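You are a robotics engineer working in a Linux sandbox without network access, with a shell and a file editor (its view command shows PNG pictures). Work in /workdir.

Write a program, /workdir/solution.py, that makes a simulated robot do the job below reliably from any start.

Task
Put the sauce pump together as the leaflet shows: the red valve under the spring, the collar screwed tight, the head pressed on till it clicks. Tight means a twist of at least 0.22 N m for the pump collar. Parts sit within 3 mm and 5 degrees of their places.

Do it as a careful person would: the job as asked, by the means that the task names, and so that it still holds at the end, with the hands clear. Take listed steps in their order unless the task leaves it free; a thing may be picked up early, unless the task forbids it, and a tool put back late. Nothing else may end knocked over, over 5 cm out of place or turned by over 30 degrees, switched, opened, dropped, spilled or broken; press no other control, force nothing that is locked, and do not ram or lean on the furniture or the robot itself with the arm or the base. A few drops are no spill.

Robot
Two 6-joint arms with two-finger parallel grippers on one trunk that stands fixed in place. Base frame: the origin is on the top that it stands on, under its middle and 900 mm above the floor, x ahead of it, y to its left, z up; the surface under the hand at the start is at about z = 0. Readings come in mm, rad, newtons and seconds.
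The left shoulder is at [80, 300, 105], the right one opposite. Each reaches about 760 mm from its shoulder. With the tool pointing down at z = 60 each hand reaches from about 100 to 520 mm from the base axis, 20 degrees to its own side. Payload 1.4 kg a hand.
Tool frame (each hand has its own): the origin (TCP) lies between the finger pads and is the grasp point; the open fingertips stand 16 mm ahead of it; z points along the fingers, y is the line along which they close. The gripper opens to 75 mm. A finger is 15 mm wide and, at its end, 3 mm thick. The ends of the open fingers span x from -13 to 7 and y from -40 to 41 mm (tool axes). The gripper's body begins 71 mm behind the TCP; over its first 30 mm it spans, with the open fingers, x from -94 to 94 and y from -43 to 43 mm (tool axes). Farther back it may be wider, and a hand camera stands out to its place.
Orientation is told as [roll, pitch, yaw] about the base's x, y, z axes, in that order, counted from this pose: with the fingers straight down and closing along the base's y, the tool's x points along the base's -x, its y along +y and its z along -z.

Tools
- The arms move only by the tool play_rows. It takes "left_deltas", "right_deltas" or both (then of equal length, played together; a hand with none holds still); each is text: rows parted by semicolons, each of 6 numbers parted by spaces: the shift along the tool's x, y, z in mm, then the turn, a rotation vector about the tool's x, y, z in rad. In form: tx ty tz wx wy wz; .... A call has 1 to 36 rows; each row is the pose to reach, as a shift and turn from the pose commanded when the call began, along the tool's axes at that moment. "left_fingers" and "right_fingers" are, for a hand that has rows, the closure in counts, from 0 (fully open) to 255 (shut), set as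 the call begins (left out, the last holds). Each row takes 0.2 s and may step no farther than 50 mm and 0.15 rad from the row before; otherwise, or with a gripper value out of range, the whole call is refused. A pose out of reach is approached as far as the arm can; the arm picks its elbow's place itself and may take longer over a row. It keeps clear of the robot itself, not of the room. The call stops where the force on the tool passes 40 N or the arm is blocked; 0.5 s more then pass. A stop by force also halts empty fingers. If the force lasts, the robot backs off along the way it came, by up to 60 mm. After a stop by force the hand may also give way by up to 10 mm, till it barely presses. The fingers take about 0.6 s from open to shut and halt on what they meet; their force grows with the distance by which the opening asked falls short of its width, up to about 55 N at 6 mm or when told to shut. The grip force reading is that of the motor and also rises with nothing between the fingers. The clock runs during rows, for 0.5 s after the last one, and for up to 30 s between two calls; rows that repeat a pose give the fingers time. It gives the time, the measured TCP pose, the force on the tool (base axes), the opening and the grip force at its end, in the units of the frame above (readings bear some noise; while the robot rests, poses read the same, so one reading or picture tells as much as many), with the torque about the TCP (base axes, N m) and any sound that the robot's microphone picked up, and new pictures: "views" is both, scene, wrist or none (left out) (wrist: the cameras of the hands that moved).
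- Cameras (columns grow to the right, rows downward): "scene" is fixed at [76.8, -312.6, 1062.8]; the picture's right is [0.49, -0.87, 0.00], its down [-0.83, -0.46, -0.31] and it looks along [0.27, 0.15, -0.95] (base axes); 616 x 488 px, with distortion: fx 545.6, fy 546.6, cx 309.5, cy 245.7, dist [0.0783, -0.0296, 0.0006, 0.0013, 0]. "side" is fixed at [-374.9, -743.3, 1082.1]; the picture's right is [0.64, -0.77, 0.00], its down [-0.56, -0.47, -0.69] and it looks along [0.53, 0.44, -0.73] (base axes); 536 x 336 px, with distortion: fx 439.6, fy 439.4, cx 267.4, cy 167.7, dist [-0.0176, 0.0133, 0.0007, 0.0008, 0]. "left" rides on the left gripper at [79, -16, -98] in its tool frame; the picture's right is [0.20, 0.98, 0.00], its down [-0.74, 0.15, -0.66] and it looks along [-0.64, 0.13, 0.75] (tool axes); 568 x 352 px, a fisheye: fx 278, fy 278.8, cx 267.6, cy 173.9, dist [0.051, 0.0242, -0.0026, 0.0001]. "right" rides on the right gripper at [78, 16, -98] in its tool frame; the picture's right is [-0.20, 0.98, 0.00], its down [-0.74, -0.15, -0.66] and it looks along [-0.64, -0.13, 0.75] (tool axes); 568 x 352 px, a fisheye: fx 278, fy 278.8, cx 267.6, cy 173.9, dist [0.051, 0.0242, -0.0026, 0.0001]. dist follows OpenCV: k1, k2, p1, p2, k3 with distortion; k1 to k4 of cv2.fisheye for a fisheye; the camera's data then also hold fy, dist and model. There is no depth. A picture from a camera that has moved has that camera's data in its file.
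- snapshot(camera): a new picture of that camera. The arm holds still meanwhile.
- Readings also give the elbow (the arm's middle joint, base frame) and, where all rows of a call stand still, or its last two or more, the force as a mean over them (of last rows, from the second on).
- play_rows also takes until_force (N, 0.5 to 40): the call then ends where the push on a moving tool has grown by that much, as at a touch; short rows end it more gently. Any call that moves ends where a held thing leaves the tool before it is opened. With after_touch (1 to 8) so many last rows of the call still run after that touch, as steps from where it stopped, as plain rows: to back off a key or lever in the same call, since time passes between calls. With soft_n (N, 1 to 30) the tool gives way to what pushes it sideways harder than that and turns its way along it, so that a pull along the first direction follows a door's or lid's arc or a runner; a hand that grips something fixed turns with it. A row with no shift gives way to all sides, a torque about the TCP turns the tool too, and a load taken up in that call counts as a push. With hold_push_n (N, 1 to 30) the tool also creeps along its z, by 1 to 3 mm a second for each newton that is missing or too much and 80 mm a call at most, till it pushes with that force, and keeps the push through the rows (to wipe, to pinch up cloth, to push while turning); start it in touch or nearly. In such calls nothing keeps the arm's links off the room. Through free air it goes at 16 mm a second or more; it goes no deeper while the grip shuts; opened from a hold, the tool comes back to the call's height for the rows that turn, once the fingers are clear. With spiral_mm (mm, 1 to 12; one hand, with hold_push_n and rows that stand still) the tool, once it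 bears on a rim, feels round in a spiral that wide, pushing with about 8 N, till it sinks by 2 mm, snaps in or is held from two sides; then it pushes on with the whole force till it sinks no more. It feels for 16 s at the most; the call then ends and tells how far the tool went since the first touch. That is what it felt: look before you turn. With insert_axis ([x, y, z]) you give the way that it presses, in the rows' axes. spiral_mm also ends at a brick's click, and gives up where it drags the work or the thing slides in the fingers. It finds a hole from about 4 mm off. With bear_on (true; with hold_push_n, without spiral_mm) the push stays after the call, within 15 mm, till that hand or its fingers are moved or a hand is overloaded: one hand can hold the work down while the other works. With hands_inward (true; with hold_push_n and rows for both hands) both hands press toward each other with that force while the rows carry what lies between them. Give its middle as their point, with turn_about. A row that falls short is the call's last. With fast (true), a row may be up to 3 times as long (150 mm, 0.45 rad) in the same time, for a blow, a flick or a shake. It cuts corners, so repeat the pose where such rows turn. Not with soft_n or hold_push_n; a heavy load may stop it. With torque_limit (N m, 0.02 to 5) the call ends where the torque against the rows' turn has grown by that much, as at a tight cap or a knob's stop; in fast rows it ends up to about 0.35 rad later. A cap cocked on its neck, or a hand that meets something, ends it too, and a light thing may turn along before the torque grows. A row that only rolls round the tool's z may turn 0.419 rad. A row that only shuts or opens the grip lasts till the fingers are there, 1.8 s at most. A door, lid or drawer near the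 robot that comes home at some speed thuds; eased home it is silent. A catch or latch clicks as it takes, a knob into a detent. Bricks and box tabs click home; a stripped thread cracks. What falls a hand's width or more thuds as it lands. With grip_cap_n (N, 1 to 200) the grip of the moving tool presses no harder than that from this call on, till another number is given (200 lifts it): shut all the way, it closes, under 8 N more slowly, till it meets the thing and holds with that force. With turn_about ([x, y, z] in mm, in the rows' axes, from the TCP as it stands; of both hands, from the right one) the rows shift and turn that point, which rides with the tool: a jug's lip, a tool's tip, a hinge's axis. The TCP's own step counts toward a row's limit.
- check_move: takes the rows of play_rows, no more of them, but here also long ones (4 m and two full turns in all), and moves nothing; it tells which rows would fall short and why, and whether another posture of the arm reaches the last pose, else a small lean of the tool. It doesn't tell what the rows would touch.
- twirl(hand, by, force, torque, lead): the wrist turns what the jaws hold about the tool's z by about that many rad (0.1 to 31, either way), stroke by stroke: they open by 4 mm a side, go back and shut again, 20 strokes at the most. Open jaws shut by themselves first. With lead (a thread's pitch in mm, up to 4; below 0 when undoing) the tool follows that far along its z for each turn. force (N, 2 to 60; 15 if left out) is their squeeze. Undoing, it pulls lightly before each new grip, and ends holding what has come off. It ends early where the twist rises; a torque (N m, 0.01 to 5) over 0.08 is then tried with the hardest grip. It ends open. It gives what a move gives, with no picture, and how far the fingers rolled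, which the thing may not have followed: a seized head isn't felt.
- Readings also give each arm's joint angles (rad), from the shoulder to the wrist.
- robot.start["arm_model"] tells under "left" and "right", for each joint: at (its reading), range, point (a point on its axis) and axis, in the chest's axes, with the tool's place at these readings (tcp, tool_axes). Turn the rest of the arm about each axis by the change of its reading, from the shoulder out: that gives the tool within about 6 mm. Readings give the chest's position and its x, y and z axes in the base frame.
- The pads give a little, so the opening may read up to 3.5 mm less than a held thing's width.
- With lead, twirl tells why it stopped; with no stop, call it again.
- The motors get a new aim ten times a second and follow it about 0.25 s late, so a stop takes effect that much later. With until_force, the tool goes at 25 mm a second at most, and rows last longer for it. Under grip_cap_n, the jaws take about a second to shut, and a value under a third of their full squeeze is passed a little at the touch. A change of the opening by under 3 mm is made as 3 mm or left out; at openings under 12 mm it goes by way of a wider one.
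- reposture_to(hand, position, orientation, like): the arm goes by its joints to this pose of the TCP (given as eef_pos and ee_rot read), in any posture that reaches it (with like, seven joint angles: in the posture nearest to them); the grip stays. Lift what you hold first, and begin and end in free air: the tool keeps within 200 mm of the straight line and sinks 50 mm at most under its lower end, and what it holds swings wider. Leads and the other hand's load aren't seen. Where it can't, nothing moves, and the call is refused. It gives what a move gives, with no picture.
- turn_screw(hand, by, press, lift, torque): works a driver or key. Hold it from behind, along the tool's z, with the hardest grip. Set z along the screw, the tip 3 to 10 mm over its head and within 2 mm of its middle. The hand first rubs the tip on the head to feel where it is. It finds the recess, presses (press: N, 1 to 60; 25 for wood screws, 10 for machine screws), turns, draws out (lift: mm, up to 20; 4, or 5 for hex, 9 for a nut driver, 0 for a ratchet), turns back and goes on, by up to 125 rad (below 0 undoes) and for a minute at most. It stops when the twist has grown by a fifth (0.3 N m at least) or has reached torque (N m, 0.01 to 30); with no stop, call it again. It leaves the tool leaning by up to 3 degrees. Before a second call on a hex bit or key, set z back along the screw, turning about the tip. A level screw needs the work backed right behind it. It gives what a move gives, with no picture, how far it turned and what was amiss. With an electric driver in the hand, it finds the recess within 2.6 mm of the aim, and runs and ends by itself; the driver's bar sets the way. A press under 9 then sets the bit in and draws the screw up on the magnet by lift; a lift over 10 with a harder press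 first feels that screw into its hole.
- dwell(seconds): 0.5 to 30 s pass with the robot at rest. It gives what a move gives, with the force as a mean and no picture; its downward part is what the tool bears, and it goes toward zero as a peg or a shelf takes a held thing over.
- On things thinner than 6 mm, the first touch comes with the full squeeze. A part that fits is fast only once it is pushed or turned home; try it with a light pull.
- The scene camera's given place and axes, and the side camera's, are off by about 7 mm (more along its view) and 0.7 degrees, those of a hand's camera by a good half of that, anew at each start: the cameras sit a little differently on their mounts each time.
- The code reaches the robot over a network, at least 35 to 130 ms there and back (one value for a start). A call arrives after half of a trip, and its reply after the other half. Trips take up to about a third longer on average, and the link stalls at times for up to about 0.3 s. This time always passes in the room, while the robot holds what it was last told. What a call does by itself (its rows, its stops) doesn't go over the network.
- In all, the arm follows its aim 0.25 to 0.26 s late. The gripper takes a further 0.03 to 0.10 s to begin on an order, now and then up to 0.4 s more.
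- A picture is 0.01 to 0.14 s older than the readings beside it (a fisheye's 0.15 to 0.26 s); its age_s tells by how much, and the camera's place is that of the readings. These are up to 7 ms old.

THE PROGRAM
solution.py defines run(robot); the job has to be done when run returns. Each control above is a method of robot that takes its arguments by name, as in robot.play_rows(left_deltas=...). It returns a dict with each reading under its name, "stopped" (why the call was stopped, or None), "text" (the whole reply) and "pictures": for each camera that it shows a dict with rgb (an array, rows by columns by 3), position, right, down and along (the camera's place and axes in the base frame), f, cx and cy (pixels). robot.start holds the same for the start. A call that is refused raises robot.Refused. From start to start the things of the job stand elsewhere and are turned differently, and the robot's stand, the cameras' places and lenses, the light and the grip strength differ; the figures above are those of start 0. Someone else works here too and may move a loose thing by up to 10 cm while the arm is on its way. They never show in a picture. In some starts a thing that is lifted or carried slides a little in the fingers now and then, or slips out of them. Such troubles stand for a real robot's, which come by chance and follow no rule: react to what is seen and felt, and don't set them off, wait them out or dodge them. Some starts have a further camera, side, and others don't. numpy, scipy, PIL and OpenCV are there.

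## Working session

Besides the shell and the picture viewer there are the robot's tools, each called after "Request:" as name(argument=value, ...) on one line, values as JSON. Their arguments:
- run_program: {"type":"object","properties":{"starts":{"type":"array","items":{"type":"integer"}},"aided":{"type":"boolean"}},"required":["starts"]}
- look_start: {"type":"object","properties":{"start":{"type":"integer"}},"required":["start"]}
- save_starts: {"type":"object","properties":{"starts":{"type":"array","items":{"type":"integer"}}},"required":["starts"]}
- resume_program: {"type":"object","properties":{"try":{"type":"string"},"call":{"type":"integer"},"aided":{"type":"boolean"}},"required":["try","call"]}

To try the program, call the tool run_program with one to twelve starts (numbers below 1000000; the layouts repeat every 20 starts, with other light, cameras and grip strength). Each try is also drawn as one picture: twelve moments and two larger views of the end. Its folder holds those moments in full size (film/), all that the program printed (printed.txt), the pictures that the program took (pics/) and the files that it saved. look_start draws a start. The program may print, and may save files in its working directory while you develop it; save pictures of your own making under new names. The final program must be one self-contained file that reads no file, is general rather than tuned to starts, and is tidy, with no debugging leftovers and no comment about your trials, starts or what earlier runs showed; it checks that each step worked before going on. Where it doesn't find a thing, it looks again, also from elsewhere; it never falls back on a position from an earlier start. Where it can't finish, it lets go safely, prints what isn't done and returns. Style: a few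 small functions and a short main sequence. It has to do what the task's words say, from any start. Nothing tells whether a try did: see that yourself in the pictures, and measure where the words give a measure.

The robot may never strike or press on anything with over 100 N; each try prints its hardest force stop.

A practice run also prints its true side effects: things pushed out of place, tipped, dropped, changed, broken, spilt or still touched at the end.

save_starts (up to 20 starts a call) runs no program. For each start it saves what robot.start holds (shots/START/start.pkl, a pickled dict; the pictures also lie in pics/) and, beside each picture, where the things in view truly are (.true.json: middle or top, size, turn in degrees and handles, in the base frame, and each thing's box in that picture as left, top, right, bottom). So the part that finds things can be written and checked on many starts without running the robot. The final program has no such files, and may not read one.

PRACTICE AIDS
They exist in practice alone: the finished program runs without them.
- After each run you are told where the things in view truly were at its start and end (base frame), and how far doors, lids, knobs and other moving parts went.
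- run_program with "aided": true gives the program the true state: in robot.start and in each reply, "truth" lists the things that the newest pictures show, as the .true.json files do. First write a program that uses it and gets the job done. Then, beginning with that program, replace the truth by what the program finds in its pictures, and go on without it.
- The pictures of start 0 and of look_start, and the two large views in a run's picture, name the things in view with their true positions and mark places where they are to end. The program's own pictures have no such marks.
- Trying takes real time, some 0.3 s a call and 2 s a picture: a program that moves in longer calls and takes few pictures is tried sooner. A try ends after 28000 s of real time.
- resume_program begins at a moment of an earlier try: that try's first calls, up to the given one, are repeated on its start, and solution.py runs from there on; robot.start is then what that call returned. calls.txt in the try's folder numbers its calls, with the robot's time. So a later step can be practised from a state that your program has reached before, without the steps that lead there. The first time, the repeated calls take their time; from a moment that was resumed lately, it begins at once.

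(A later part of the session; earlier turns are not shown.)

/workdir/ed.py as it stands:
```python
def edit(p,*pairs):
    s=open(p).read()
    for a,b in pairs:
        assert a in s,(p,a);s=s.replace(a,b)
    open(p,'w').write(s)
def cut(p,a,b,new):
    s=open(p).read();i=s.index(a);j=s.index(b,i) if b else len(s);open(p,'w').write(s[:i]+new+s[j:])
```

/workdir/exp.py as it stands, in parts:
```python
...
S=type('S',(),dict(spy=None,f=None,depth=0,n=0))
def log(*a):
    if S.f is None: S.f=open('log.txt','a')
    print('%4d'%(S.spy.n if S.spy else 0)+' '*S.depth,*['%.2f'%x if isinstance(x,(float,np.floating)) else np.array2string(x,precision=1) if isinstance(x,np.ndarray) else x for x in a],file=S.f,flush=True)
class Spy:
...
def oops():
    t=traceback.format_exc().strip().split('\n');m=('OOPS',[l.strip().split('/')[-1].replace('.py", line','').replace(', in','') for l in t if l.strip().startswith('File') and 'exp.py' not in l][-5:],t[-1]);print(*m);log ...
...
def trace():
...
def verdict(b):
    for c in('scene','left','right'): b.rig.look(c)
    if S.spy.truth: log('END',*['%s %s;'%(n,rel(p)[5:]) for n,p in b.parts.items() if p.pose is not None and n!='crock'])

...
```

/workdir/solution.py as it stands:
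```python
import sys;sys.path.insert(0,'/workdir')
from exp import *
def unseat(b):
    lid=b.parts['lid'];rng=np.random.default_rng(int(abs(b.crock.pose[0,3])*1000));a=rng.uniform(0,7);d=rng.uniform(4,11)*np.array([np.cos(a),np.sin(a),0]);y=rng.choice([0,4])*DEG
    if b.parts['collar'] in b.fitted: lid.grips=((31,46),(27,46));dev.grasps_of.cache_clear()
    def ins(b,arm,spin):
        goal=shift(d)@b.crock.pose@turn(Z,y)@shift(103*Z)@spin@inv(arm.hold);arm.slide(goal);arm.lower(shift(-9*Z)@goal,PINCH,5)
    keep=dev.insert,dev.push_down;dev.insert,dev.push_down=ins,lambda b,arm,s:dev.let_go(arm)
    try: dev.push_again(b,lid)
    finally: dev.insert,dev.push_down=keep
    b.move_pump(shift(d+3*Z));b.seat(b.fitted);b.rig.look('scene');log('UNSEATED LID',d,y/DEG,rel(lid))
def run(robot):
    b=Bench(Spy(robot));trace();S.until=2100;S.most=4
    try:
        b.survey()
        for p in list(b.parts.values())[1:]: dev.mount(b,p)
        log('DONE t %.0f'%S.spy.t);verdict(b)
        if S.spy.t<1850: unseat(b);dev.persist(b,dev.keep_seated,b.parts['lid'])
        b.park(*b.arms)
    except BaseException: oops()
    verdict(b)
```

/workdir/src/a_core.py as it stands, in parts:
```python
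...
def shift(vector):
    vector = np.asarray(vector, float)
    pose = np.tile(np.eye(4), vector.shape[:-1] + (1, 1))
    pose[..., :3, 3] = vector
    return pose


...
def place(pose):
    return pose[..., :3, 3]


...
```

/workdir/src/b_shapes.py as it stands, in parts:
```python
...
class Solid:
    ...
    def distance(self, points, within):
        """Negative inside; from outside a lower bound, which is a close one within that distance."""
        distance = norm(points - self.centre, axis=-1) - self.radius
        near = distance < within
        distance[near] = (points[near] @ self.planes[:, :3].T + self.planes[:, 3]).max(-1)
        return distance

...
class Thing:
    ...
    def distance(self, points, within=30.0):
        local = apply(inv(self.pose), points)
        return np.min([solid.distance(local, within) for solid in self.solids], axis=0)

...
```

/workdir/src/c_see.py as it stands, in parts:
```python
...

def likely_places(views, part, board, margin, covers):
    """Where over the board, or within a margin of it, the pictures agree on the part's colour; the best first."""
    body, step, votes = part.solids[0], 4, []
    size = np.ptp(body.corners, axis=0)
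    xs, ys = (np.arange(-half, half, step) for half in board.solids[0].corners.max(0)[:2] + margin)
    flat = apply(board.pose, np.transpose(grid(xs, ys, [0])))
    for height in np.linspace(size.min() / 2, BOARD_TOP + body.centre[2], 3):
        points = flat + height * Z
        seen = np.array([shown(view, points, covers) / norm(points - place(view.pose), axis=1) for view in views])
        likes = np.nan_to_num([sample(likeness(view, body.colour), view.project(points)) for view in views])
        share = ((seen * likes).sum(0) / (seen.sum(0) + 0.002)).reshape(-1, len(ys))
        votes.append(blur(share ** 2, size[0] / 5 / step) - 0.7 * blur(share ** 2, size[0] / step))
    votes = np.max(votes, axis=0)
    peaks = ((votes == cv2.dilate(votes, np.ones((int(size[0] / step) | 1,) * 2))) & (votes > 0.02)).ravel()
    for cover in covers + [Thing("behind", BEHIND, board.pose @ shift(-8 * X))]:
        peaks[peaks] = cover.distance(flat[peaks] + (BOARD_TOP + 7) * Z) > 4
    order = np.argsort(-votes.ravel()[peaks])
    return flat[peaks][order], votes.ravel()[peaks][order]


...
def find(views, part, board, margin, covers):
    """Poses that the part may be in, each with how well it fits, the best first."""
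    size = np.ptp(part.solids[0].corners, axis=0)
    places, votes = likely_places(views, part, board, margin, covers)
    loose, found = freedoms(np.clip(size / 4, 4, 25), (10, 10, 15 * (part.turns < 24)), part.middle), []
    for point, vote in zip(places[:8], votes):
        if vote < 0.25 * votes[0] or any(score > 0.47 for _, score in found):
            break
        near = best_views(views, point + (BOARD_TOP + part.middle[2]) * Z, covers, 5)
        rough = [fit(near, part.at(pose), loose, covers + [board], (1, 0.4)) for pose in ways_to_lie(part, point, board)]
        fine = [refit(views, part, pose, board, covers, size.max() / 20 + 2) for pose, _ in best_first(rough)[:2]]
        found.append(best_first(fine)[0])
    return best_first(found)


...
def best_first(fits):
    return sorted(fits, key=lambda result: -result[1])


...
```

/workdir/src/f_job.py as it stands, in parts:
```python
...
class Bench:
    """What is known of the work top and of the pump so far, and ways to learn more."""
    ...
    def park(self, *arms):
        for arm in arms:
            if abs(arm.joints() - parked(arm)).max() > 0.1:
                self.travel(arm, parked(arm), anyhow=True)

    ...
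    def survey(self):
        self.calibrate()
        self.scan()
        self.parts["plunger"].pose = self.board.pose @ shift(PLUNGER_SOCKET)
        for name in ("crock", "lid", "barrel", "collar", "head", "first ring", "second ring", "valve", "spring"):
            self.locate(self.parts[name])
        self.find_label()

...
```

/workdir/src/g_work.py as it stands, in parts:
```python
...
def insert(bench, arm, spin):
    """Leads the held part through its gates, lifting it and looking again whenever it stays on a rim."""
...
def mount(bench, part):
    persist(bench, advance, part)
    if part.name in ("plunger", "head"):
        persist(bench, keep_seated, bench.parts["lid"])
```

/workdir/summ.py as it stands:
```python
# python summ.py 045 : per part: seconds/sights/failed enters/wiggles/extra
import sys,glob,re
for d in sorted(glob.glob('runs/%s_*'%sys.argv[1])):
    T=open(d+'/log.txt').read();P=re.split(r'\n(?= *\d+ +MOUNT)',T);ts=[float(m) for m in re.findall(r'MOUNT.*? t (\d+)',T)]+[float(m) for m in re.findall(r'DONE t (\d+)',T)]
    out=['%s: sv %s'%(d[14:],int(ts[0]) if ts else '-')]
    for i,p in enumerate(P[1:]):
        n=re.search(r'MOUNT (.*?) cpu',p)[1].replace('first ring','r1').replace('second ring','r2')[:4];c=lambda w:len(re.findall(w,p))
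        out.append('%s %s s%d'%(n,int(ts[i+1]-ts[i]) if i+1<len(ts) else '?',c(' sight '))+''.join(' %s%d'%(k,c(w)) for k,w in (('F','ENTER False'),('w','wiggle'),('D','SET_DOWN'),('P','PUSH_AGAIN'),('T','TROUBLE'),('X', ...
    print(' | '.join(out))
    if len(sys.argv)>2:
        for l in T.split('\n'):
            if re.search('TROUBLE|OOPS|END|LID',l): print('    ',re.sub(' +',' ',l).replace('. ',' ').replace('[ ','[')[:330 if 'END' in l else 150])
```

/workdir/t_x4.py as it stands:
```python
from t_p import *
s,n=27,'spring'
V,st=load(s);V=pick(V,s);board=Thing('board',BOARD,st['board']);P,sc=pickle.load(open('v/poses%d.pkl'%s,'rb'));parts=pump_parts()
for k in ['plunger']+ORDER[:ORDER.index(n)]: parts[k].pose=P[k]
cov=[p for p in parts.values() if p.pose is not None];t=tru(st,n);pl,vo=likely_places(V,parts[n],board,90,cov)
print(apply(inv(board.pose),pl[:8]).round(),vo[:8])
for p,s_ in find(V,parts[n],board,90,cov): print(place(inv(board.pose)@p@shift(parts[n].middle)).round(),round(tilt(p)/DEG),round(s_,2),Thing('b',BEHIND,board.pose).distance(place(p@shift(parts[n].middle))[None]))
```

```bash
cd /workdir && cat > p1.py <<'EOF'
from ed import *
edit('src/c_see.py',
('''    for cover in covers + [Thing("behind", BEHIND, board.pose @ shift(-8 * X))]:
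        peaks[peaks] = cover.distance(flat[peaks] + (BOARD_TOP + 7) * Z) > 4
''','''    peaks[peaks] = vacant(flat[peaks] + (BOARD_TOP + 7) * Z, board, covers)
'''),
('''def likely_places(''','''def vacant(points, board, covers):
    """Whether there is room for a part at these points."""
    return np.min([cover.distance(points) for cover in covers + [Thing("behind", BEHIND, board.pose @ shift(-8 * X))]], axis=0) > 4


def likely_places('''),
('''        found.append(best_first(fine)[0])
''','''        pose, score = best_first(fine)[0]
        found.append((pose, score * (1 if vacant(place(pose @ shift([part.middle])), board, [])[0] else 0.5)))
'''))
EOF
PYTHONPATH=. python p1.py && python t_x4.py | tail -7; sed -i 's/; S.until=2100//; s/S.until=2100/S.until=2700/' old/drive.py; cat > old/drive.py <<'EOF'
import sys;sys.path.insert(0,'/workdir')
from exp import *
def run(robot):
    b=Bench(Spy(robot));trace();S.until=2600;S.most=6
    try:
        b.survey()
        for p in list(b.parts.values())[1:]: dev.mount(b,p)
        log('DONE t %.0f'%S.spy.t);verdict(b)
        b.park(*b.arms)
    except BaseException: oops()
    verdict(b)
EOF
cp old/drive.py solution.py; python summ.py 046 | cut -c1-260
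```

```text
[ 126. -127.   35.] 0 0.42 [48.66]
[  68. -126.    1.] 4 0.3 [84.04]
[-126.    2.   18.] 90 0.26 [223.84]
[ 244. -273.    9.] 90 0.23 [-4.18]
[ 240. -271.   12.] 90 0.21 [-0.26]
[170.  86.  10.] 90 0.17 [22.38]
[184. 367.  23.] 0 0.14 [17.89]
160: sv 217 | lid 72 s4 | barr 139 s4 | valv 56 s4 | spri 361 s32 F7 D1 | plun 284 s5 P1 T1 | coll 389 s12 F1 w3 X1 | r1 80 s4 | r2 92 s4 w1 | head ? s1 D2 T2
161: sv 292 | lid 71 s5 | barr 134 s4 w1 | valv 60 s4 | spri 120 s12 F2 | plun 107 s5 | coll 752 s8 T4 X1 | r1 73 s5 | r2 93 s4 w1 | head 170 s5 D1
162: sv 228 | lid 75 s4 | barr 112 s5 | valv 399 s4 D2 T1 | spri 136 s3 D1 | plun 103 s4 | coll 332 s14 F1 w3 X1 | r1 127 s8 F1 w3 | r2 158 s5 D1 | head 114 s5 P1
165: sv 218 | lid 168 s5 w1 T1 | barr 93 s4 | valv 440 s7 F1 D2 P1 T1 | spri 250 s12 F2 D1 | plun 139 s6 F1 | coll ? s16 F2 w4 D2 T2
171: sv 292 | lid 80 s4 | barr 286 s0 T1 X1 | valv 53 s4 | spri 530 s4 D2 T1 X1 | plun ? s4 D1 T2
174: sv 243 | lid 113 s7 F1 w2 | barr 134 s4 | valv 170 s3 D1 | spri 182 s8 F1 D1 | plun 112 s4 | coll 328 s12 F1 w2 X1 | r1 80 s4 | r2 186 s4 w1 D1 | head 157 s14 F1 w2 P2
175: sv 362 | lid 154 s11 F2 w4 | barr 600 s8 w1 D1 T3 X1 | valv 123 s4 D1 | spri 67 s4 | plun 91 s3 | coll 287 s10 X1 | r1 79 s5 w1 | r2 177 s6 F1 w2 D1 | head 120 s7 w1
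177: sv 531 | lid 95 s6 | barr 77 s4 | valv 569 s4 D3 T2 | spri 425 s8 F1 D1 T2 X1 | plun 99 s4 | coll ? s14 F2 w4
178: sv 156 | lid 145 s9 F1 w2 | barr 77 s4 | valv 62 s5 | spri 80 s7 F1 | plun 97 s3 | coll 346 s9 w3 X1 | r1 175 s5 T2 X4 | r2 74 s3 | head 105 s6 P1
179: sv 158 | lid 93 s4 | barr 73 s4 | valv 181 s4 D1 | spri ? s34 F5 D1 P7 T4
```

Request:
run_program(starts=[183,184,186,187,188,189,190,192,193,196], aided=true)

```text
start 183: the program ran to its end; ended at 1773 s after 1008 calls; force stops 0; side effects: none; picture: runs/047_start183/film.png
truly, at the start (base frame, mm): sauce crock middle [343.0, -122.0, 62.0], turned -19.0 degrees; crock lid middle [272.0, 42.0, 25.0], turned -8.0 degrees; pump barrel middle [311.0, 169.0, 60.0], turned 29.0 degrees; foot valve middle [432.0, 126.0, 20.0], turned -26.0 degrees; return spring middle [490.0, -329.0, 9.0], turned -91.0 degrees; pump plunger middle [410.0, -245.0, 60.0], turned -90.0 degrees; portion ring middle [214.0, -335.0, 18.0], turned -76.0 degrees; portion ring middle [436.0, -412.0, 18.0], turned 86.0 degrees; pump collar middle [210.0, -222.0, 25.0], turned -177.0 degrees; pump head middle [300.0, -365.0, 24.0], turned -92.0 degrees; roasted bean jar middle [410.0, 250.0, 50.0], turned -90.0 degrees; cup of grounds middle [370.0, 380.0, 33.0], turned -90.0 degrees; print key middle [593.0, -260.0, 79.0], slid to -0.0 (shut 0.0, open 3.0); probe thermometer middle [249.0, 343.0, 9.0], turned -100.0 degrees; pump drying board middle [335.0, -120.0, 14.0], turned -90.0 degrees; label printer middle [610.0, -220.0, 51.0], turned -90.0 degrees
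truly, at the end (base frame, mm): sauce crock middle [346.0, -122.0, 62.0], turned -19.0 degrees; crock lid middle [346.0, -122.0, 119.0], turned -19.0 degrees; pump barrel middle [347.0, -122.0, 94.0], turned -21.0 degrees; foot valve middle [347.0, -122.0, 60.0], turned -59.0 degrees; portion ring middle [347.0, -123.0, 164.0], turned 11.0 degrees; portion ring middle [347.0, -123.0, 152.0], turned 123.0 degrees; pump collar middle [346.0, -122.0, 133.0], turned 163.0 degrees; pump head middle [339.0, -145.0, 212.0], turned -18.0 degrees; teal t-shirt middle [98.0, 634.0, 32.0], its own corners (two of the hem, then the upper outer ends) [[19.0, 629.0, 1.0], [91.0, 639.0, 1.0], [148.0, 536.0, 1.0], [43.0, 711.0, 1.0]], the middle of its top edge [182.0, 612.0, 5.0], 20% lying open; bench brush middle [250.0, 570.0, 7.0], turned -82.0 degrees; probe thermometer middle [249.0, 343.0, 9.0], turned -100.0 degrees; sample pouch middle [320.0, -630.0, 6.0]; cup of grounds middle [370.0, 380.0, 33.0], turned -90.0 degrees; sample pouch middle [320.0, -745.0, 6.0]; new lot bean jar middle [420.0, 630.0, 50.0], turned -90.0 degrees
truly, parts that move: print key slides from 0 (shut) to 3 (open) mm: -0 at the start, -0 to -0 on the way, -0 at the end; label printer cover turns from 0 (shut) to 95 (open) degrees: -0 at the start, -0 to -0 on the way, -0 at the end; sealer jaw turns from -24 (shut) to 0 (open) degrees: -24 at the start, -24 to -24 on the way, -24 at the end; grinder crank turns from 0 (shut) to 360 (open) degrees: -0 at the start, -0 to -0 on the way, -0 at the end
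Looking again, as something is in the fingers' way.
Looking again, as the first ring is not where it was.

start 184: the program ran to its end; ended at 1275 s after 705 calls; force stops 0; side effects: none; picture: runs/047_start184/film.png
truly, at the start (base frame, mm): sauce crock middle [274.0, -208.0, 62.0], turned -117.0 degrees; crock lid middle [236.0, 59.0, 25.0], turned 16.0 degrees; pump barrel middle [499.0, 118.0, 33.0], turned -104.0 degrees; foot valve middle [345.0, -25.0, 20.0], turned 112.0 degrees; return spring middle [432.0, -296.0, 35.0], turned 152.0 degrees; pump plunger middle [405.0, -256.0, 60.0], turned -89.0 degrees; portion ring middle [394.0, -433.0, 18.0], turned 128.0 degrees; portion ring middle [418.0, -217.0, 18.0], turned -79.0 degrees; pump collar middle [424.0, -71.0, 25.0], turned 60.0 degrees; pump head middle [283.0, -368.0, 24.0], turned -173.0 degrees; roasted bean jar middle [410.0, 250.0, 50.0], turned -90.0 degrees; cup of grounds middle [370.0, 380.0, 33.0], turned -90.0 degrees; print key middle [593.0, -260.0, 79.0], slid to -0.0 (shut 0.0, open 3.0); probe thermometer middle [249.0, 343.0, 9.0], turned -100.0 degrees; pump drying board middle [328.0, -132.0, 14.0], turned -89.0 degrees; label printer middle [610.0, -220.0, 51.0], turned -90.0 degrees
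truly, at the end (base frame, mm): sauce crock middle [277.0, -208.0, 62.0], turned -117.0 degrees; crock lid middle [278.0, -208.0, 119.0], turned -27.0 degrees; pump barrel middle [276.0, -208.0, 95.0], turned 169.0 degrees; return spring middle [373.0, -235.0, 21.0], turned 97.0 degrees; pump plunger middle [406.0, -256.0, 60.0], turned -89.0 degrees; portion ring middle [395.0, -433.0, 18.0], turned 128.0 degrees; portion ring middle [418.0, -217.0, 18.0], turned -80.0 degrees; pump collar middle [424.0, -71.0, 25.0], turned 60.0 degrees; pump head middle [284.0, -368.0, 24.0], turned -173.0 degrees; pump drying board middle [329.0, -132.0, 14.0], turned -89.0 degrees; print key middle [593.0, -260.0, 79.0], slid to -0.0 (shut 0.0, open 3.0); sample pouch middle [320.0, -630.0, 6.0]; label printer middle [610.0, -220.0, 51.0], turned -90.0 degrees; label printer cover middle [661.0, -220.0, 91.0], turned to -0.0 degrees (shut 0.0, open 95.0); sample pouch middle [320.0, -745.0, 6.0]
truly, parts that move: print key slides from 0 (shut) to 3 (open) mm: -0 at the start, -0 to -0 on the way, -0 at the end; label printer cover turns from 0 (shut) to 95 (open) degrees: -0 at the start, -0 to -0 on the way, -0 at the end; sealer jaw turns from -24 (shut) to 0 (open) degrees: -24 at the start, -24 to -24 on the way, -24 at the end; grinder crank turns from 0 (shut) to 360 (open) degrees: -0 at the start, -0 to -0 on the way, -0 at the end
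Looking again, as the fingers did not close on the part as they should.
Looking again, as the fingers did not close on the part as they should.
Looking again, as the spring is not where it was.
Looking again, as the spring is not where it was.
Looking again, as the fingers did not close on the part as they should.
Looking again, as the spring is not where it was.
Looking again, as the spring is not where it was.
OOPS ['File "solution 7 run', 'g_work 404 mount', 'g_work 392 persist'] KeyboardInterrupt: too many troubles

start 186: the program ran to its end; ended at 1422 s after 854 calls; force stops 0; side effects: none; picture: runs/047_start186/film.png
truly, at the start (base frame, mm): sauce crock middle [395.0, -165.0, 62.0], turned 13.0 degrees; crock lid middle [288.0, -9.0, 25.0], turned 91.0 degrees; pump barrel middle [386.0, -1.0, 60.0], turned -67.0 degrees; foot valve middle [451.0, -43.0, 20.0], turned 90.0 degrees; return spring middle [243.0, -307.0, 35.0], turned 166.0 degrees; pump plunger middle [410.0, -295.0, 60.0], turned -90.0 degrees; portion ring middle [457.0, -352.0, 18.0], turned -88.0 degrees; portion ring middle [235.0, -369.0, 18.0], turned 18.0 degrees; pump collar middle [300.0, -355.0, 25.0], turned 33.0 degrees; pump head middle [305.0, -457.0, 24.0], turned 10.0 degrees; cup of grounds middle [370.0, 330.0, 33.0], turned -90.0 degrees; roasted bean jar middle [410.0, 200.0, 50.0], turned -90.0 degrees; pump drying board middle [335.0, -170.0, 14.0], turned -90.0 degrees; probe thermometer middle [249.0, 293.0, 9.0], turned -100.0 degrees; print key middle [593.0, -310.0, 79.0], slid to -0.0 (shut 0.0, open 3.0); label printer middle [610.0, -270.0, 51.0], turned -90.0 degrees
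truly, at the end (base frame, mm): sauce crock middle [397.0, -164.0, 62.0], turned 13.0 degrees; crock lid middle [398.0, -164.0, 119.0], turned 103.0 degrees; pump barrel middle [398.0, -164.0, 94.0], turned -114.0 degrees; foot valve middle [398.0, -164.0, 60.0], turned 134.0 degrees; return spring middle [399.0, -164.0, 91.0], turned 143.0 degrees; pump plunger middle [398.0, -164.0, 161.0], turned -121.0 degrees; portion ring middle [398.0, -165.0, 164.0], turned -136.0 degrees; portion ring middle [398.0, -165.0, 152.0], turned 0.0 degrees; pump collar middle [398.0, -164.0, 133.0], turned 4.0 degrees; pump head middle [403.0, -187.0, 213.0], turned 13.0 degrees; teal t-shirt middle [98.0, 584.0, 32.0], its own corners (two of the hem, then the upper outer ends) [[19.0, 579.0, 1.0], [91.0, 589.0, 1.0], [148.0, 486.0, 1.0], [43.0, 661.0, 1.0]], the middle of its top edge [182.0, 562.0, 5.0], 20% lying open; bench brush middle [250.0, 520.0, 7.0], turned -82.0 degrees; sample pouch middle [320.0, -680.0, 6.0]; probe thermometer middle [249.0, 293.0, 9.0], turned -100.0 degrees; new lot bean jar middle [420.0, 580.0, 50.0], turned -90.0 degrees; sample pouch middle [320.0, -795.0, 6.0]
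truly, parts that move: print key slides from 0 (shut) to 3 (open) mm: -0 at the start, -0 to -0 on the way, -0 at the end; label printer cover turns from 0 (shut) to 95 (open) degrees: -0 at the start, -0 to -0 on the way, -0 at the end; grinder crank turns from 0 (shut) to 360 (open) degrees: -0 at the start, -0 to -0 on the way, -0 at the end; sealer jaw turns from -24 (shut) to 0 (open) degrees: -24 at the start, -24 to -24 on the way, -24 at the end

start 187: the program ran to its end; ended at 1237 s after 795 calls; force stops 0; side effects: none; picture: runs/047_start187/film.png
truly, at the start (base frame, mm): sauce crock middle [323.0, 20.0, 62.0], turned -90.0 degrees; crock lid middle [251.0, 263.0, 25.0], turned 145.0 degrees; pump barrel middle [463.0, 196.0, 60.0], turned -16.0 degrees; foot valve middle [334.0, 129.0, 20.0], turned -157.0 degrees; return spring middle [473.0, -107.0, 35.0], turned -180.0 degrees; pump plunger middle [423.0, -105.0, 60.0], turned -90.0 degrees; portion ring middle [426.0, 66.0, 18.0], turned 39.0 degrees; portion ring middle [336.0, -233.0, 18.0], turned 171.0 degrees; pump collar middle [209.0, -90.0, 22.0], turned 98.0 degrees; pump head middle [254.0, -199.0, 24.0], turned -95.0 degrees; roasted bean jar middle [410.0, 400.0, 50.0], turned -90.0 degrees; sauce pump leaflet middle [610.0, 231.0, 133.0], turned -90.0 degrees; sample pouch middle [320.0, -480.0, 6.0]; cup of grounds middle [370.0, 530.0, 33.0], turned -90.0 degrees; sealer jaw middle [640.0, -401.0, 160.0], turned to -24.0 degrees (shut -24.0, open 0.0); print key middle [593.0, -110.0, 79.0], slid to -0.0 (shut 0.0, open 3.0)
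truly, at the end (base frame, mm): sauce crock middle [325.0, 21.0, 62.0], turned -90.0 degrees; crock lid middle [324.0, 21.0, 119.0], turned 90.0 degrees; pump barrel middle [325.0, 21.0, 94.0], turned -92.0 degrees; foot valve middle [325.0, 21.0, 60.0], turned -144.0 degrees; return spring middle [326.0, 22.0, 91.0], turned 153.0 degrees; pump plunger middle [324.0, 21.0, 161.0], turned -138.0 degrees; portion ring middle [324.0, 20.0, 152.0], turned 112.0 degrees; portion ring middle [324.0, 20.0, 164.0], turned 124.0 degrees; pump collar middle [324.0, 21.0, 133.0], turned -1.0 degrees; pump head middle [300.0, 21.0, 213.0], turned -90.0 degrees; probe thermometer middle [249.0, 493.0, 9.0], turned -100.0 degrees; teal t-shirt middle [98.0, 784.0, 32.0], its own corners (two of the hem, then the upper outer ends) [[19.0, 779.0, 1.0], [91.0, 789.0, 1.0], [148.0, 686.0, 1.0], [43.0, 861.0, 1.0]], the middle of its top edge [182.0, 762.0, 5.0], 20% lying open; bench brush middle [250.0, 720.0, 7.0], turned -82.0 degrees; sample pouch middle [320.0, -595.0, 6.0]; cup of grounds middle [370.0, 530.0, 33.0], turned -90.0 degrees; sample pouch middle [320.0, -480.0, 6.0]
truly, parts that move: sealer jaw turns from -24 (shut) to 0 (open) degrees: -24 at the start, -24 to -24 on the way, -24 at the end; print key slides from 0 (shut) to 3 (open) mm: -0 at the start, -0 to -0 on the way, -0 at the end; sealer timer dial turns from 0 (shut) to 100 (open) degrees: 0 at the start, 0 to 0 on the way, 0 at the end; label printer cover turns from 0 (shut) to 95 (open) degrees: -0 at the start, -0 to -0 on the way, -0 at the end; grinder crank turns from 0 (shut) to 360 (open) degrees: -0 at the start, -0 to -0 on the way, -0 at the end

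start 188: the program ran to its end; ended at 1941 s after 997 calls; force stops 0; side effects: none; picture: runs/047_start188/film.png
truly, at the start (base frame, mm): sauce crock middle [318.0, -240.0, 62.0], turned 165.0 degrees; crock lid middle [240.0, 18.0, 25.0], turned 147.0 degrees; pump barrel middle [515.0, -235.0, 16.0], turned -111.0 degrees; foot valve middle [382.0, -143.0, 20.0], turned 10.0 degrees; return spring middle [245.0, -358.0, 35.0], turned 2.0 degrees; pump plunger middle [410.0, -345.0, 60.0], turned -90.0 degrees; portion ring middle [419.0, -279.0, 18.0], turned -107.0 degrees; portion ring middle [482.0, -516.0, 12.0], turned -82.0 degrees; pump collar middle [361.0, -490.0, 25.0], turned -154.0 degrees; pump head middle [285.0, -461.0, 24.0], turned -172.0 degrees; roasted bean jar middle [410.0, 150.0, 50.0], turned -90.0 degrees; cup of grounds middle [370.0, 280.0, 33.0], turned -90.0 degrees; probe thermometer middle [249.0, 243.0, 9.0], turned -100.0 degrees; sample pouch middle [320.0, -730.0, 6.0]; grinder crank middle [570.0, 451.0, 159.0], turned to -0.0 degrees (shut 0.0, open 360.0); bench brush middle [250.0, 470.0, 7.0], turned -82.0 degrees
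truly, at the end (base frame, mm): sauce crock middle [320.0, -239.0, 62.0], turned 165.0 degrees; crock lid middle [321.0, -240.0, 119.0], turned 165.0 degrees; pump barrel middle [321.0, -240.0, 94.0], turned 5.0 degrees; foot valve middle [321.0, -240.0, 60.0], turned 86.0 degrees; return spring middle [322.0, -239.0, 91.0], turned 4.0 degrees; pump plunger middle [321.0, -240.0, 161.0], turned -134.0 degrees; portion ring middle [321.0, -240.0, 152.0], turned 60.0 degrees; portion ring middle [321.0, -240.0, 164.0], turned -135.0 degrees; pump collar middle [321.0, -240.0, 133.0], turned -83.0 degrees; pump head middle [326.0, -216.0, 213.0], turned 167.0 degrees; teal t-shirt middle [98.0, 534.0, 32.0], its own corners (two of the hem, then the upper outer ends) [[19.0, 529.0, 1.0], [91.0, 539.0, 1.0], [148.0, 436.0, 1.0], [43.0, 611.0, 1.0]], the middle of its top edge [182.0, 512.0, 5.0], 20% lying open; bench brush middle [250.0, 470.0, 7.0], turned -82.0 degrees; sample pouch middle [320.0, -730.0, 6.0]; probe thermometer middle [249.0, 243.0, 9.0], turned -100.0 degrees; new lot bean jar middle [420.0, 530.0, 50.0], turned -90.0 degrees
truly, parts that move: grinder crank turns from 0 (shut) to 360 (open) degrees: -0 at the start, -0 to -0 on the way, -0 at the end; print key slides from 0 (shut) to 3 (open) mm: -0 at the start, -0 to -0 on the way, -0 at the end; label printer cover turns from 0 (shut) to 95 (open) degrees: -0 at the start, -0 to -0 on the way, -0 at the end; sealer jaw turns from -24 (shut) to 0 (open) degrees: -24 at the start, -24 to -24 on the way, -24 at the end; sealer timer dial turns from 0 (shut) to 100 (open) degrees: 0 at the start, 0 to 0 on the way, 0 at the end
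Looking again, as the lid slipped out of the fingers.
Looking again, as something is in the fingers' way.

start 189: the program ran to its end; ended at 1659 s after 944 calls; force stops 0; side effects: pump head is still touched; picture: runs/047_start189/film.png
truly, at the start (base frame, mm): sauce crock middle [279.0, -126.0, 62.0], turned 98.0 degrees; crock lid middle [210.0, 187.0, 25.0], turned 94.0 degrees; pump barrel middle [500.0, 1.0, 44.0], turned -59.0 degrees; foot valve middle [459.0, 87.0, 20.0], turned 144.0 degrees; return spring middle [428.0, -90.0, 35.0], turned 1.0 degrees; pump plunger middle [410.0, -190.0, 60.0], turned -90.0 degrees; portion ring middle [394.0, -237.0, 18.0], turned 63.0 degrees; portion ring middle [483.0, -261.0, 12.0], turned 87.0 degrees; pump collar middle [456.0, -342.0, 25.0], turned 58.0 degrees; pump head middle [218.0, -276.0, 24.0], turned -146.0 degrees; roasted bean jar middle [410.0, 300.0, 50.0], turned -90.0 degrees; cup of grounds middle [370.0, 430.0, 33.0], turned -90.0 degrees; print key middle [593.0, -210.0, 79.0], slid to -0.0 (shut 0.0, open 3.0); probe thermometer middle [249.0, 393.0, 9.0], turned -100.0 degrees; sauce pump leaflet middle [615.0, 162.0, 133.0], turned -93.0 degrees; pump drying board middle [335.0, -66.0, 14.0], turned -90.0 degrees
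truly, at the end (base frame, mm): sauce crock middle [282.0, -124.0, 62.0], turned 98.0 degrees; crock lid middle [282.0, -125.0, 119.0], turned 8.0 degrees; pump barrel middle [282.0, -125.0, 94.0], turned -30.0 degrees; return spring middle [283.0, -124.0, 91.0], turned 65.0 degrees; pump plunger middle [283.0, -125.0, 161.0], turned -128.0 degrees; portion ring middle [283.0, -126.0, 152.0], turned -1.0 degrees; portion ring middle [283.0, -126.0, 164.0], turned 82.0 degrees; pump collar middle [282.0, -125.0, 133.0], turned 59.0 degrees; pump head middle [276.0, -322.0, 59.0], turned 76.0 degrees; pump drying board middle [336.0, -65.0, 14.0], turned -90.0 degrees; sample pouch middle [320.0, -580.0, 6.0]; print key middle [593.0, -210.0, 79.0], slid to -0.0 (shut 0.0, open 3.0); sample pouch middle [320.0, -695.0, 6.0]; label printer middle [610.0, -170.0, 51.0], turned -90.0 degrees; label printer cover middle [661.0, -170.0, 91.0], turned to -0.0 degrees (shut 0.0, open 95.0); sealer jaw middle [640.0, -501.0, 160.0], turned to -24.0 degrees (shut -24.0, open 0.0)
truly, parts that move: print key slides from 0 (shut) to 3 (open) mm: -0 at the start, -0 to -0 on the way, -0 at the end; label printer cover turns from 0 (shut) to 95 (open) degrees: -0 at the start, -0 to -0 on the way, -0 at the end; sealer jaw turns from -24 (shut) to 0 (open) degrees: -24 at the start, -24 to -24 on the way, -24 at the end; grinder crank turns from 0 (shut) to 360 (open) degrees: -0 at the start, -0 to -0 on the way, -0 at the end
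Looking again, as the head slipped out of the fingers.
Looking again, as the left arm has no free way.
Looking again, as a place is out of the left arm's reach.
Looking again, as a place is out of the left arm's reach.
Looking again, as a place is out of the left arm's reach.
Looking again, as a place is out of the left arm's reach.
Looking again, as a place is out of the left arm's reach.
OOPS ['File "solution 7 run', 'g_work 404 mount', 'g_work 392 persist'] KeyboardInterrupt: too many troubles

start 190: the program ran to its end; ended at 1768 s after 978 calls; force stops 0; side effects: none; picture: runs/047_start190/film.png
truly, at the start (base frame, mm): sauce crock middle [218.0, -114.0, 62.0], turned -70.0 degrees; crock lid middle [221.0, 134.0, 25.0], turned 16.0 degrees; pump barrel middle [464.0, -90.0, 16.0], turned 88.0 degrees; foot valve middle [408.0, 169.0, 20.0], turned 81.0 degrees; return spring middle [261.0, 34.0, 35.0], turned 105.0 degrees; pump plunger middle [360.0, -195.0, 60.0], turned -90.0 degrees; portion ring middle [213.0, -301.0, 18.0], turned -177.0 degrees; portion ring middle [339.0, -152.0, 18.0], turned -16.0 degrees; pump collar middle [413.0, -252.0, 25.0], turned 83.0 degrees; pump head middle [360.0, -398.0, 14.0], turned 72.0 degrees; roasted bean jar middle [360.0, 300.0, 50.0], turned -90.0 degrees; print key middle [543.0, -210.0, 79.0], slid to -0.0 (shut 0.0, open 3.0); cup of grounds middle [320.0, 430.0, 33.0], turned -90.0 degrees; sauce pump leaflet middle [548.0, 170.0, 133.0], turned -86.0 degrees; label printer middle [560.0, -170.0, 51.0], turned -90.0 degrees; label printer cover middle [611.0, -170.0, 91.0], turned to -0.0 degrees (shut 0.0, open 95.0)
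truly, at the end (base frame, mm): sauce crock middle [221.0, -114.0, 62.0], turned -70.0 degrees; crock lid middle [221.0, -113.0, 119.0], turned -70.0 degrees; pump barrel middle [222.0, -113.0, 94.0], turned 95.0 degrees; return spring middle [222.0, -114.0, 91.0], turned 11.0 degrees; pump plunger middle [221.0, -113.0, 161.0], turned -148.0 degrees; portion ring middle [221.0, -113.0, 164.0], turned 157.0 degrees; portion ring middle [221.0, -113.0, 152.0], turned 48.0 degrees; pump collar middle [221.0, -113.0, 133.0], turned 63.0 degrees; pump head middle [198.0, -121.0, 211.0], turned -71.0 degrees; teal t-shirt middle [48.0, 684.0, 32.0], its own corners (two of the hem, then the upper outer ends) [[-31.0, 679.0, 1.0], [41.0, 689.0, 1.0], [98.0, 586.0, 1.0], [-7.0, 761.0, 1.0]], the middle of its top edge [132.0, 662.0, 5.0], 20% lying open; bench brush middle [200.0, 620.0, 7.0], turned -82.0 degrees; sample pouch middle [270.0, -580.0, 6.0]; probe thermometer middle [199.0, 393.0, 9.0], turned -100.0 degrees; sample pouch middle [270.0, -695.0, 6.0]; cup of grounds middle [320.0, 430.0, 33.0], turned -90.0 degrees; new lot bean jar middle [370.0, 680.0, 50.0], turned -90.0 degrees
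truly, parts that move: print key slides from 0 (shut) to 3 (open) mm: -0 at the start, -0 to -0 on the way, -0 at the end; label printer cover turns from 0 (shut) to 95 (open) degrees: -0 at the start, -0 to -0 on the way, -0 at the end; sealer jaw turns from -24 (shut) to 0 (open) degrees: -24 at the start, -24 to -24 on the way, -24 at the end; grinder crank turns from 0 (shut) to 360 (open) degrees: -0 at the start, -0 to -0 on the way, -0 at the end; sealer timer dial turns from 0 (shut) to 100 (open) degrees: 0 at the start, 0 to 0 on the way, 0 at the end

start 192: the program ran to its end; ended at 1105 s after 542 calls; force stops 0; side effects: pump barrel is still touched; picture: runs/047_start192/film.png
truly, at the start (base frame, mm): sauce crock middle [191.0, -205.0, 60.0], turned 85.0 degrees; crock lid middle [275.0, 108.0, 25.0], turned -22.0 degrees; pump barrel middle [321.0, -33.0, 60.0], turned 81.0 degrees; foot valve middle [496.0, 134.0, 8.0], turned -56.0 degrees; return spring middle [500.0, -31.0, 9.0], turned -96.0 degrees; pump plunger middle [410.0, -195.0, 60.0], turned -90.0 degrees; portion ring middle [302.0, -232.0, 18.0], turned 13.0 degrees; portion ring middle [313.0, -284.0, 18.0], turned 144.0 degrees; pump collar middle [353.0, -96.0, 25.0], turned 11.0 degrees; pump head middle [444.0, -321.0, 24.0], turned 34.0 degrees; roasted bean jar middle [410.0, 300.0, 50.0], turned -90.0 degrees; cup of grounds middle [370.0, 430.0, 33.0], turned -90.0 degrees; print key middle [593.0, -210.0, 79.0], slid to -0.0 (shut 0.0, open 3.0); probe thermometer middle [249.0, 393.0, 9.0], turned -100.0 degrees; sauce pump leaflet middle [636.0, 173.0, 133.0], turned -83.0 degrees; pump drying board middle [335.0, -70.0, 14.0], turned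 -90.0 degrees
truly, at the end (base frame, mm): sauce crock middle [191.0, -205.0, 60.0], turned 86.0 degrees; crock lid middle [180.0, -205.0, 116.0], turned -4.0 degrees; pump barrel middle [167.0, -206.0, 193.0], turned 46.0 degrees; foot valve middle [496.0, 134.0, 8.0], turned -56.0 degrees; return spring middle [500.0, -31.0, 9.0], turned -96.0 degrees; pump plunger middle [410.0, -195.0, 60.0], turned -90.0 degrees; portion ring middle [302.0, -232.0, 18.0], turned 13.0 degrees; portion ring middle [313.0, -284.0, 18.0], turned 144.0 degrees; pump collar middle [353.0, -96.0, 25.0], turned 11.0 degrees; pump head middle [444.0, -321.0, 24.0], turned 34.0 degrees; teal t-shirt middle [98.0, 684.0, 32.0], its own corners (two of the hem, then the upper outer ends) [[19.0, 679.0, 1.0], [91.0, 689.0, 1.0], [148.0, 586.0, 1.0], [43.0, 761.0, 1.0]], the middle of its top edge [182.0, 662.0, 5.0], 20% lying open; bench brush middle [250.0, 620.0, 7.0], turned -82.0 degrees; probe thermometer middle [249.0, 393.0, 9.0], turned -100.0 degrees; pump drying board middle [335.0, -70.0, 14.0], turned -90.0 degrees; cup of grounds middle [370.0, 430.0, 33.0], turned -90.0 degrees; new lot bean jar middle [420.0, 680.0, 50.0], turned -90.0 degrees
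truly, parts that move: print key slides from 0 (shut) to 3 (open) mm: -0 at the start, -0 to -0 on the way, -0 at the end; label printer cover turns from 0 (shut) to 95 (open) degrees: -0 at the start, -0 to -0 on the way, -0 at the end; sealer jaw turns from -24 (shut) to 0 (open) degrees: -24 at the start, -24 to -24 on the way, -24 at the end; grinder crank turns from 0 (shut) to 360 (open) degrees: -0 at the start, -0 to -0 on the way, -0 at the end
Looking again, as the other hand cannot watch the pump.
Looking again, as the other hand cannot watch the pump.
Looking again, as the other hand cannot watch the pump.
Looking again, as the other hand cannot watch the pump.
Looking again, as the other hand cannot watch the pump.
Looking again, as the other hand cannot watch the pump.
Looking again, as the other hand cannot watch the pump.
OOPS ['File "solution 7 run', 'g_work 404 mount', 'g_work 392 persist'] KeyboardInterrupt: too many troubles

start 193: the program ran to its end; ended at 1344 s after 772 calls; force stops 0; side effects: none; picture: runs/047_start193/film.png
truly, at the start (base frame, mm): sauce crock middle [307.0, 19.0, 62.0], turned -90.0 degrees; crock lid middle [193.0, 233.0, 24.0], turned -95.0 degrees; pump barrel middle [327.0, 193.0, 60.0], turned 126.0 degrees; foot valve middle [396.0, 188.0, 20.0], turned 20.0 degrees; return spring middle [444.0, 46.0, 35.0], turned 96.0 degrees; pump plunger middle [408.0, -105.0, 60.0], turned -90.0 degrees; portion ring middle [212.0, -191.0, 18.0], turned 4.0 degrees; portion ring middle [481.0, 88.0, 12.0], turned 95.0 degrees; pump collar middle [227.0, -97.0, 25.0], turned 165.0 degrees; pump head middle [398.0, -294.0, 24.0], turned -56.0 degrees; roasted bean jar middle [410.0, 400.0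, 50.0], turned -90.0 degrees; sample pouch middle [320.0, -480.0, 6.0]; cup of grounds middle [370.0, 530.0, 33.0], turned -90.0 degrees; sauce pump leaflet middle [649.0, 227.0, 133.0], turned -89.0 degrees; sealer jaw middle [640.0, -401.0, 160.0], turned to -24.0 degrees (shut -24.0, open 0.0); print key middle [593.0, -110.0, 79.0], slid to -0.0 (shut 0.0, open 3.0)
truly, at the end (base frame, mm): sauce crock middle [308.0, 20.0, 62.0], turned -90.0 degrees; crock lid middle [309.0, 21.0, 119.0], turned -180.0 degrees; pump barrel middle [310.0, 21.0, 94.0], turned 52.0 degrees; foot valve middle [310.0, 21.0, 60.0], turned 35.0 degrees; return spring middle [310.0, 21.0, 91.0], turned 67.0 degrees; pump plunger middle [309.0, 20.0, 161.0], turned -133.0 degrees; portion ring middle [310.0, 21.0, 152.0], turned -8.0 degrees; portion ring middle [309.0, 21.0, 164.0], turned -49.0 degrees; pump collar middle [309.0, 21.0, 133.0], turned 93.0 degrees; pump head middle [285.0, 20.0, 212.0], turned -90.0 degrees; probe thermometer middle [249.0, 493.0, 9.0], turned -100.0 degrees; teal t-shirt middle [98.0, 784.0, 32.0], its own corners (two of the hem, then the upper outer ends) [[19.0, 779.0, 1.0], [91.0, 789.0, 1.0], [148.0, 686.0, 1.0], [43.0, 861.0, 1.0]], the middle of its top edge [182.0, 762.0, 5.0], 20% lying open; bench brush middle [250.0, 720.0, 7.0], turned -82.0 degrees; sample pouch middle [320.0, -595.0, 6.0]; sample pouch middle [320.0, -480.0, 6.0]; cup of grounds middle [370.0, 530.0, 33.0], turned -90.0 degrees
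truly, parts that move: sealer jaw turns from -24 (shut) to 0 (open) degrees: -24 at the start, -24 to -24 on the way, -24 at the end; print key slides from 0 (shut) to 3 (open) mm: -0 at the start, -0 to -0 on the way, -0 at the end; sealer timer dial turns from 0 (shut) to 100 (open) degrees: 0 at the start, 0 to 0 on the way, 0 at the end; label printer cover turns from 0 (shut) to 95 (open) degrees: -0 at the start, -0 to -0 on the way, -0 at the end; grinder crank turns from 0 (shut) to 360 (open) degrees: -0 at the start, -0 to -0 on the way, -0 at the end
Looking again, as the lid slipped out of the fingers.

start 196: the program ran to its end; ended at 1801 s after 969 calls; force stops 0; side effects: none; picture: runs/047_start196/film.png
truly, at the start (base frame, mm): sauce crock middle [313.0, -236.0, 62.0], turned -53.0 degrees; crock lid middle [215.0, 5.0, 25.0], turned 136.0 degrees; pump barrel middle [494.0, 32.0, 22.0], turned -47.0 degrees; foot valve middle [343.0, 62.0, 20.0], turned -167.0 degrees; return spring middle [239.0, -448.0, 35.0], turned 126.0 degrees; pump plunger middle [399.0, -353.0, 60.0], turned -89.0 degrees; portion ring middle [427.0, -226.0, 18.0], turned 10.0 degrees; portion ring middle [422.0, -312.0, 18.0], turned 126.0 degrees; pump collar middle [315.0, -117.0, 25.0], turned -94.0 degrees; pump head middle [480.0, -500.0, 17.0], turned 80.0 degrees; roasted bean jar middle [410.0, 150.0, 50.0], turned -90.0 degrees; cup of grounds middle [370.0, 280.0, 33.0], turned -90.0 degrees; pump drying board middle [322.0, -230.0, 14.0], turned -89.0 degrees; probe thermometer middle [249.0, 243.0, 9.0], turned -100.0 degrees; print key middle [593.0, -360.0, 79.0], slid to -0.0 (shut 0.0, open 3.0); label printer middle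 [610.0, -320.0, 51.0], turned -90.0 degrees
truly, at the end (base frame, mm): sauce crock middle [316.0, -235.0, 62.0], turned -53.0 degrees; crock lid middle [316.0, -236.0, 119.0], turned 37.0 degrees; pump barrel middle [316.0, -236.0, 94.0], turned -10.0 degrees; foot valve middle [316.0, -235.0, 60.0], turned -130.0 degrees; return spring middle [315.0, -235.0, 91.0], turned 117.0 degrees; pump plunger middle [316.0, -235.0, 161.0], turned -139.0 degrees; portion ring middle [316.0, -236.0, 152.0], turned 150.0 degrees; portion ring middle [316.0, -236.0, 164.0], turned 102.0 degrees; pump collar middle [316.0, -236.0, 133.0], turned -67.0 degrees; pump head middle [297.0, -249.0, 213.0], turned -53.0 degrees; teal t-shirt middle [98.0, 534.0, 32.0], its own corners (two of the hem, then the upper outer ends) [[19.0, 529.0, 1.0], [91.0, 539.0, 1.0], [148.0, 436.0, 1.0], [43.0, 611.0, 1.0]], the middle of its top edge [182.0, 512.0, 5.0], 20% lying open; bench brush middle [250.0, 470.0, 7.0], turned -82.0 degrees; sample pouch middle [320.0, -730.0, 6.0]; probe thermometer middle [249.0, 243.0, 9.0], turned -100.0 degrees; new lot bean jar middle [420.0, 530.0, 50.0], turned -90.0 degrees
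truly, parts that move: print key slides from 0 (shut) to 3 (open) mm: -0 at the start, -0 to -0 on the way, -0 at the end; label printer cover turns from 0 (shut) to 95 (open) degrees: -0 at the start, -0 to -0 on the way, -0 at the end; grinder crank turns from 0 (shut) to 360 (open) degrees: -0 at the start, -0 to -0 on the way, -0 at the end; sealer jaw turns from -24 (shut) to 0 (open) degrees: -24 at the start, -24 to -24 on the way, -24 at the end; kitchen scale tare button slides from 0 (shut) to 2 (open) mm: -0 at the start, -0 to -0 on the way, -0 at the end
Looking again, as the valve is not where it was.
```

```bash
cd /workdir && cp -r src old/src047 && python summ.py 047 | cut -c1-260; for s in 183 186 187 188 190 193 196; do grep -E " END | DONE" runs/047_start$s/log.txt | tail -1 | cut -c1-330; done
```

```text
183: sv 137 | lid 129 s10 F1 w2 | barr 145 s6 | valv 66 s4 | spri 443 s15 F2 D2 T1 X2 | plun 116 s4 | coll 307 s5 X2 | r1 172 s4 T1 | r2 130 s7 F1 w3 | head 115 s7
184: sv 183 | lid 84 s3 | barr 234 s5 D1 | valv 73 s4 | spri ? s10 F2 w2 P7 T7
186: sv 241 | lid 167 s13 F2 w5 | barr 92 s4 | valv 72 s5 | spri 115 s13 F2 | plun 112 s4 | coll 313 s10 w1 X2 | r1 75 s5 | r2 90 s5 | head 135 s9
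187: sv 173 | lid 85 s6 | barr 82 s4 | valv 61 s4 | spri 87 s6 F1 | plun 130 s8 F1 | coll 297 s8 w1 X1 | r1 85 s4 | r2 121 s8 F1 w3 | head 107 s6
188: sv 209 | lid 168 s5 w1 T1 X1 | barr 236 s8 F1 w1 D1 | valv 83 s4 | spri 86 s6 | plun 114 s4 | coll 317 s8 w1 X1 | r1 206 s4 D1 | r2 349 s4 D1 T1 | head 164 s7 w1 P1
189: sv 240 | lid 77 s6 | barr 189 s4 D1 | valv 67 s5 | spri 161 s4 w3 P1 | plun 108 s6 | coll 344 s13 F1 w2 X1 | r1 93 s3 w1 | r2 139 s4 D1 | head ? s0 D1 T7 X1
190: sv 342 | lid 94 s5 | barr 219 s3 D1 | valv 64 s4 | spri 86 s5 | plun 113 s3 | coll 403 s13 F1 w3 X1 | r1 95 s5 w1 | r2 118 s7 F1 w3 | head 222 s6 D1
192: sv 189 | lid 170 s4 D1 T2 | barr ? s0 D5 T6
193: sv 197 | lid 168 s4 w1 T1 X1 | barr 84 s4 | valv 62 s4 | spri 76 s4 | plun 99 s3 | coll 292 s5 w2 X1 | r1 81 s4 w1 | r2 151 s3 D1 | head 125 s5 w1
196: sv 171 | lid 91 s5 | barr 201 s5 w1 D1 | valv 171 s4 T1 | spri 120 s4 P1 | plun 120 s6 | coll 445 s13 F2 w5 X1 | r1 168 s3 D1 | r2 106 s4 w1 | head 197 s6 D1
1008 END lid [ 0.  0. 94.] t0 dy0; barrel [ 1.  0. 34.] t0 dy-2; valve [ 1.  0. 40.] t0 dy-40; spring [ 0.  1. 56.] t180 dy69; plunger [  0.   0. 102.] t0 dy-104; collar [  0.   0. 108.] t0 dy-178; first ring [  1.  -1. 134.] t0 dy142; second ring [  1.  -1. 146.] t0 dy30; head [  0.  -0. 188.] t1 dy1;
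 854 END lid [ 1.  0. 94.] t0 dy0; barrel [ 1.  0. 34.] t0 dy-127; valve [ 1.  0. 40.] t0 dy121; spring [ 2.  0. 56.] t0 dy130; plunger [  1.   0. 102.] t0 dy-134; collar [  1.   0. 108.] t0 dy-9; first ring [  1.  -1. 134.] t0 dy-13; second ring [  1.  -1. 146.] t0 dy-149; head [  1.   0. 189.] t2 dy0;
 795 END lid [-1.  0. 94.] t0 dy0; barrel [ 0.  0. 34.] t0 dy-2; valve [ 0.  0. 40.] t0 dy-54; spring [ 1.  1. 56.] t0 dy-117; plunger [ -1.   0. 102.] t0 dy-48; collar [ -1.   0. 108.] t0 dy89; first ring [ -1.  -1. 134.] t0 dy-158; second ring [ -1.  -1. 146.] t0 dy-146; head [ -1.   0. 189.] t1 dy0;
 997 END lid [ 1. -1. 94.] t0 dy0; barrel [ 1. -1. 34.] t0 dy-160; valve [ 1. -1. 40.] t0 dy-79; spring [ 2.  0. 56.] t0 dy-161; plunger [  1.  -1. 102.] t0 dy61; collar [  1.  -1. 108.] t0 dy112; first ring [  1.  -1. 134.] t0 dy-105; second ring [  1.  -1. 146.] t0 dy60; head [  1.  -0. 189.] t3 dy2;
 978 END lid [ 0.  1. 94.] t0 dy0; barrel [ 1.  1. 34.] t0 dy165; valve [ 1.  1. 40.] t0 dy62; spring [ 1.  0. 56.] t0 dy81; plunger [  0.   1. 102.] t0 dy-78; collar [  0.   1. 108.] t0 dy133; first ring [  0.   1. 134.] t0 dy118; second ring [  0.   1. 146.] t0 dy-133; head [ -0.   1. 187.] t3 dy-1;
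 772 END lid [ 1.  1. 94.] t0 dy0; barrel [ 2.  1. 34.] t0 dy142; valve [ 2.  1. 40.] t0 dy125; spring [ 2.  1. 56.] t0 dy157; plunger [  1.   0. 102.] t0 dy-43; collar [  1.   1. 108.] t0 dy-177; first ring [  2.   1. 134.] t0 dy82; second ring [  1.   1. 146.] t180 dy41; head [  1.   0. 188.] t1 dy0;
 969 END lid [ 0. -1. 94.] t0 dy0; barrel [ 0. -1. 34.] t0 dy43; valve [ 0.  0. 40.] t0 dy-77; spring [-1.  0. 56.] t0 dy170; plunger [  0.   0. 102.] t0 dy-86; collar [  0.  -1. 108.] t0 dy-14; first ring [  0.  -1. 134.] t0 dy-157; second ring [  0.  -1. 146.] t0 dy155; head [  0.   0. 189.] t2 dy0;
```

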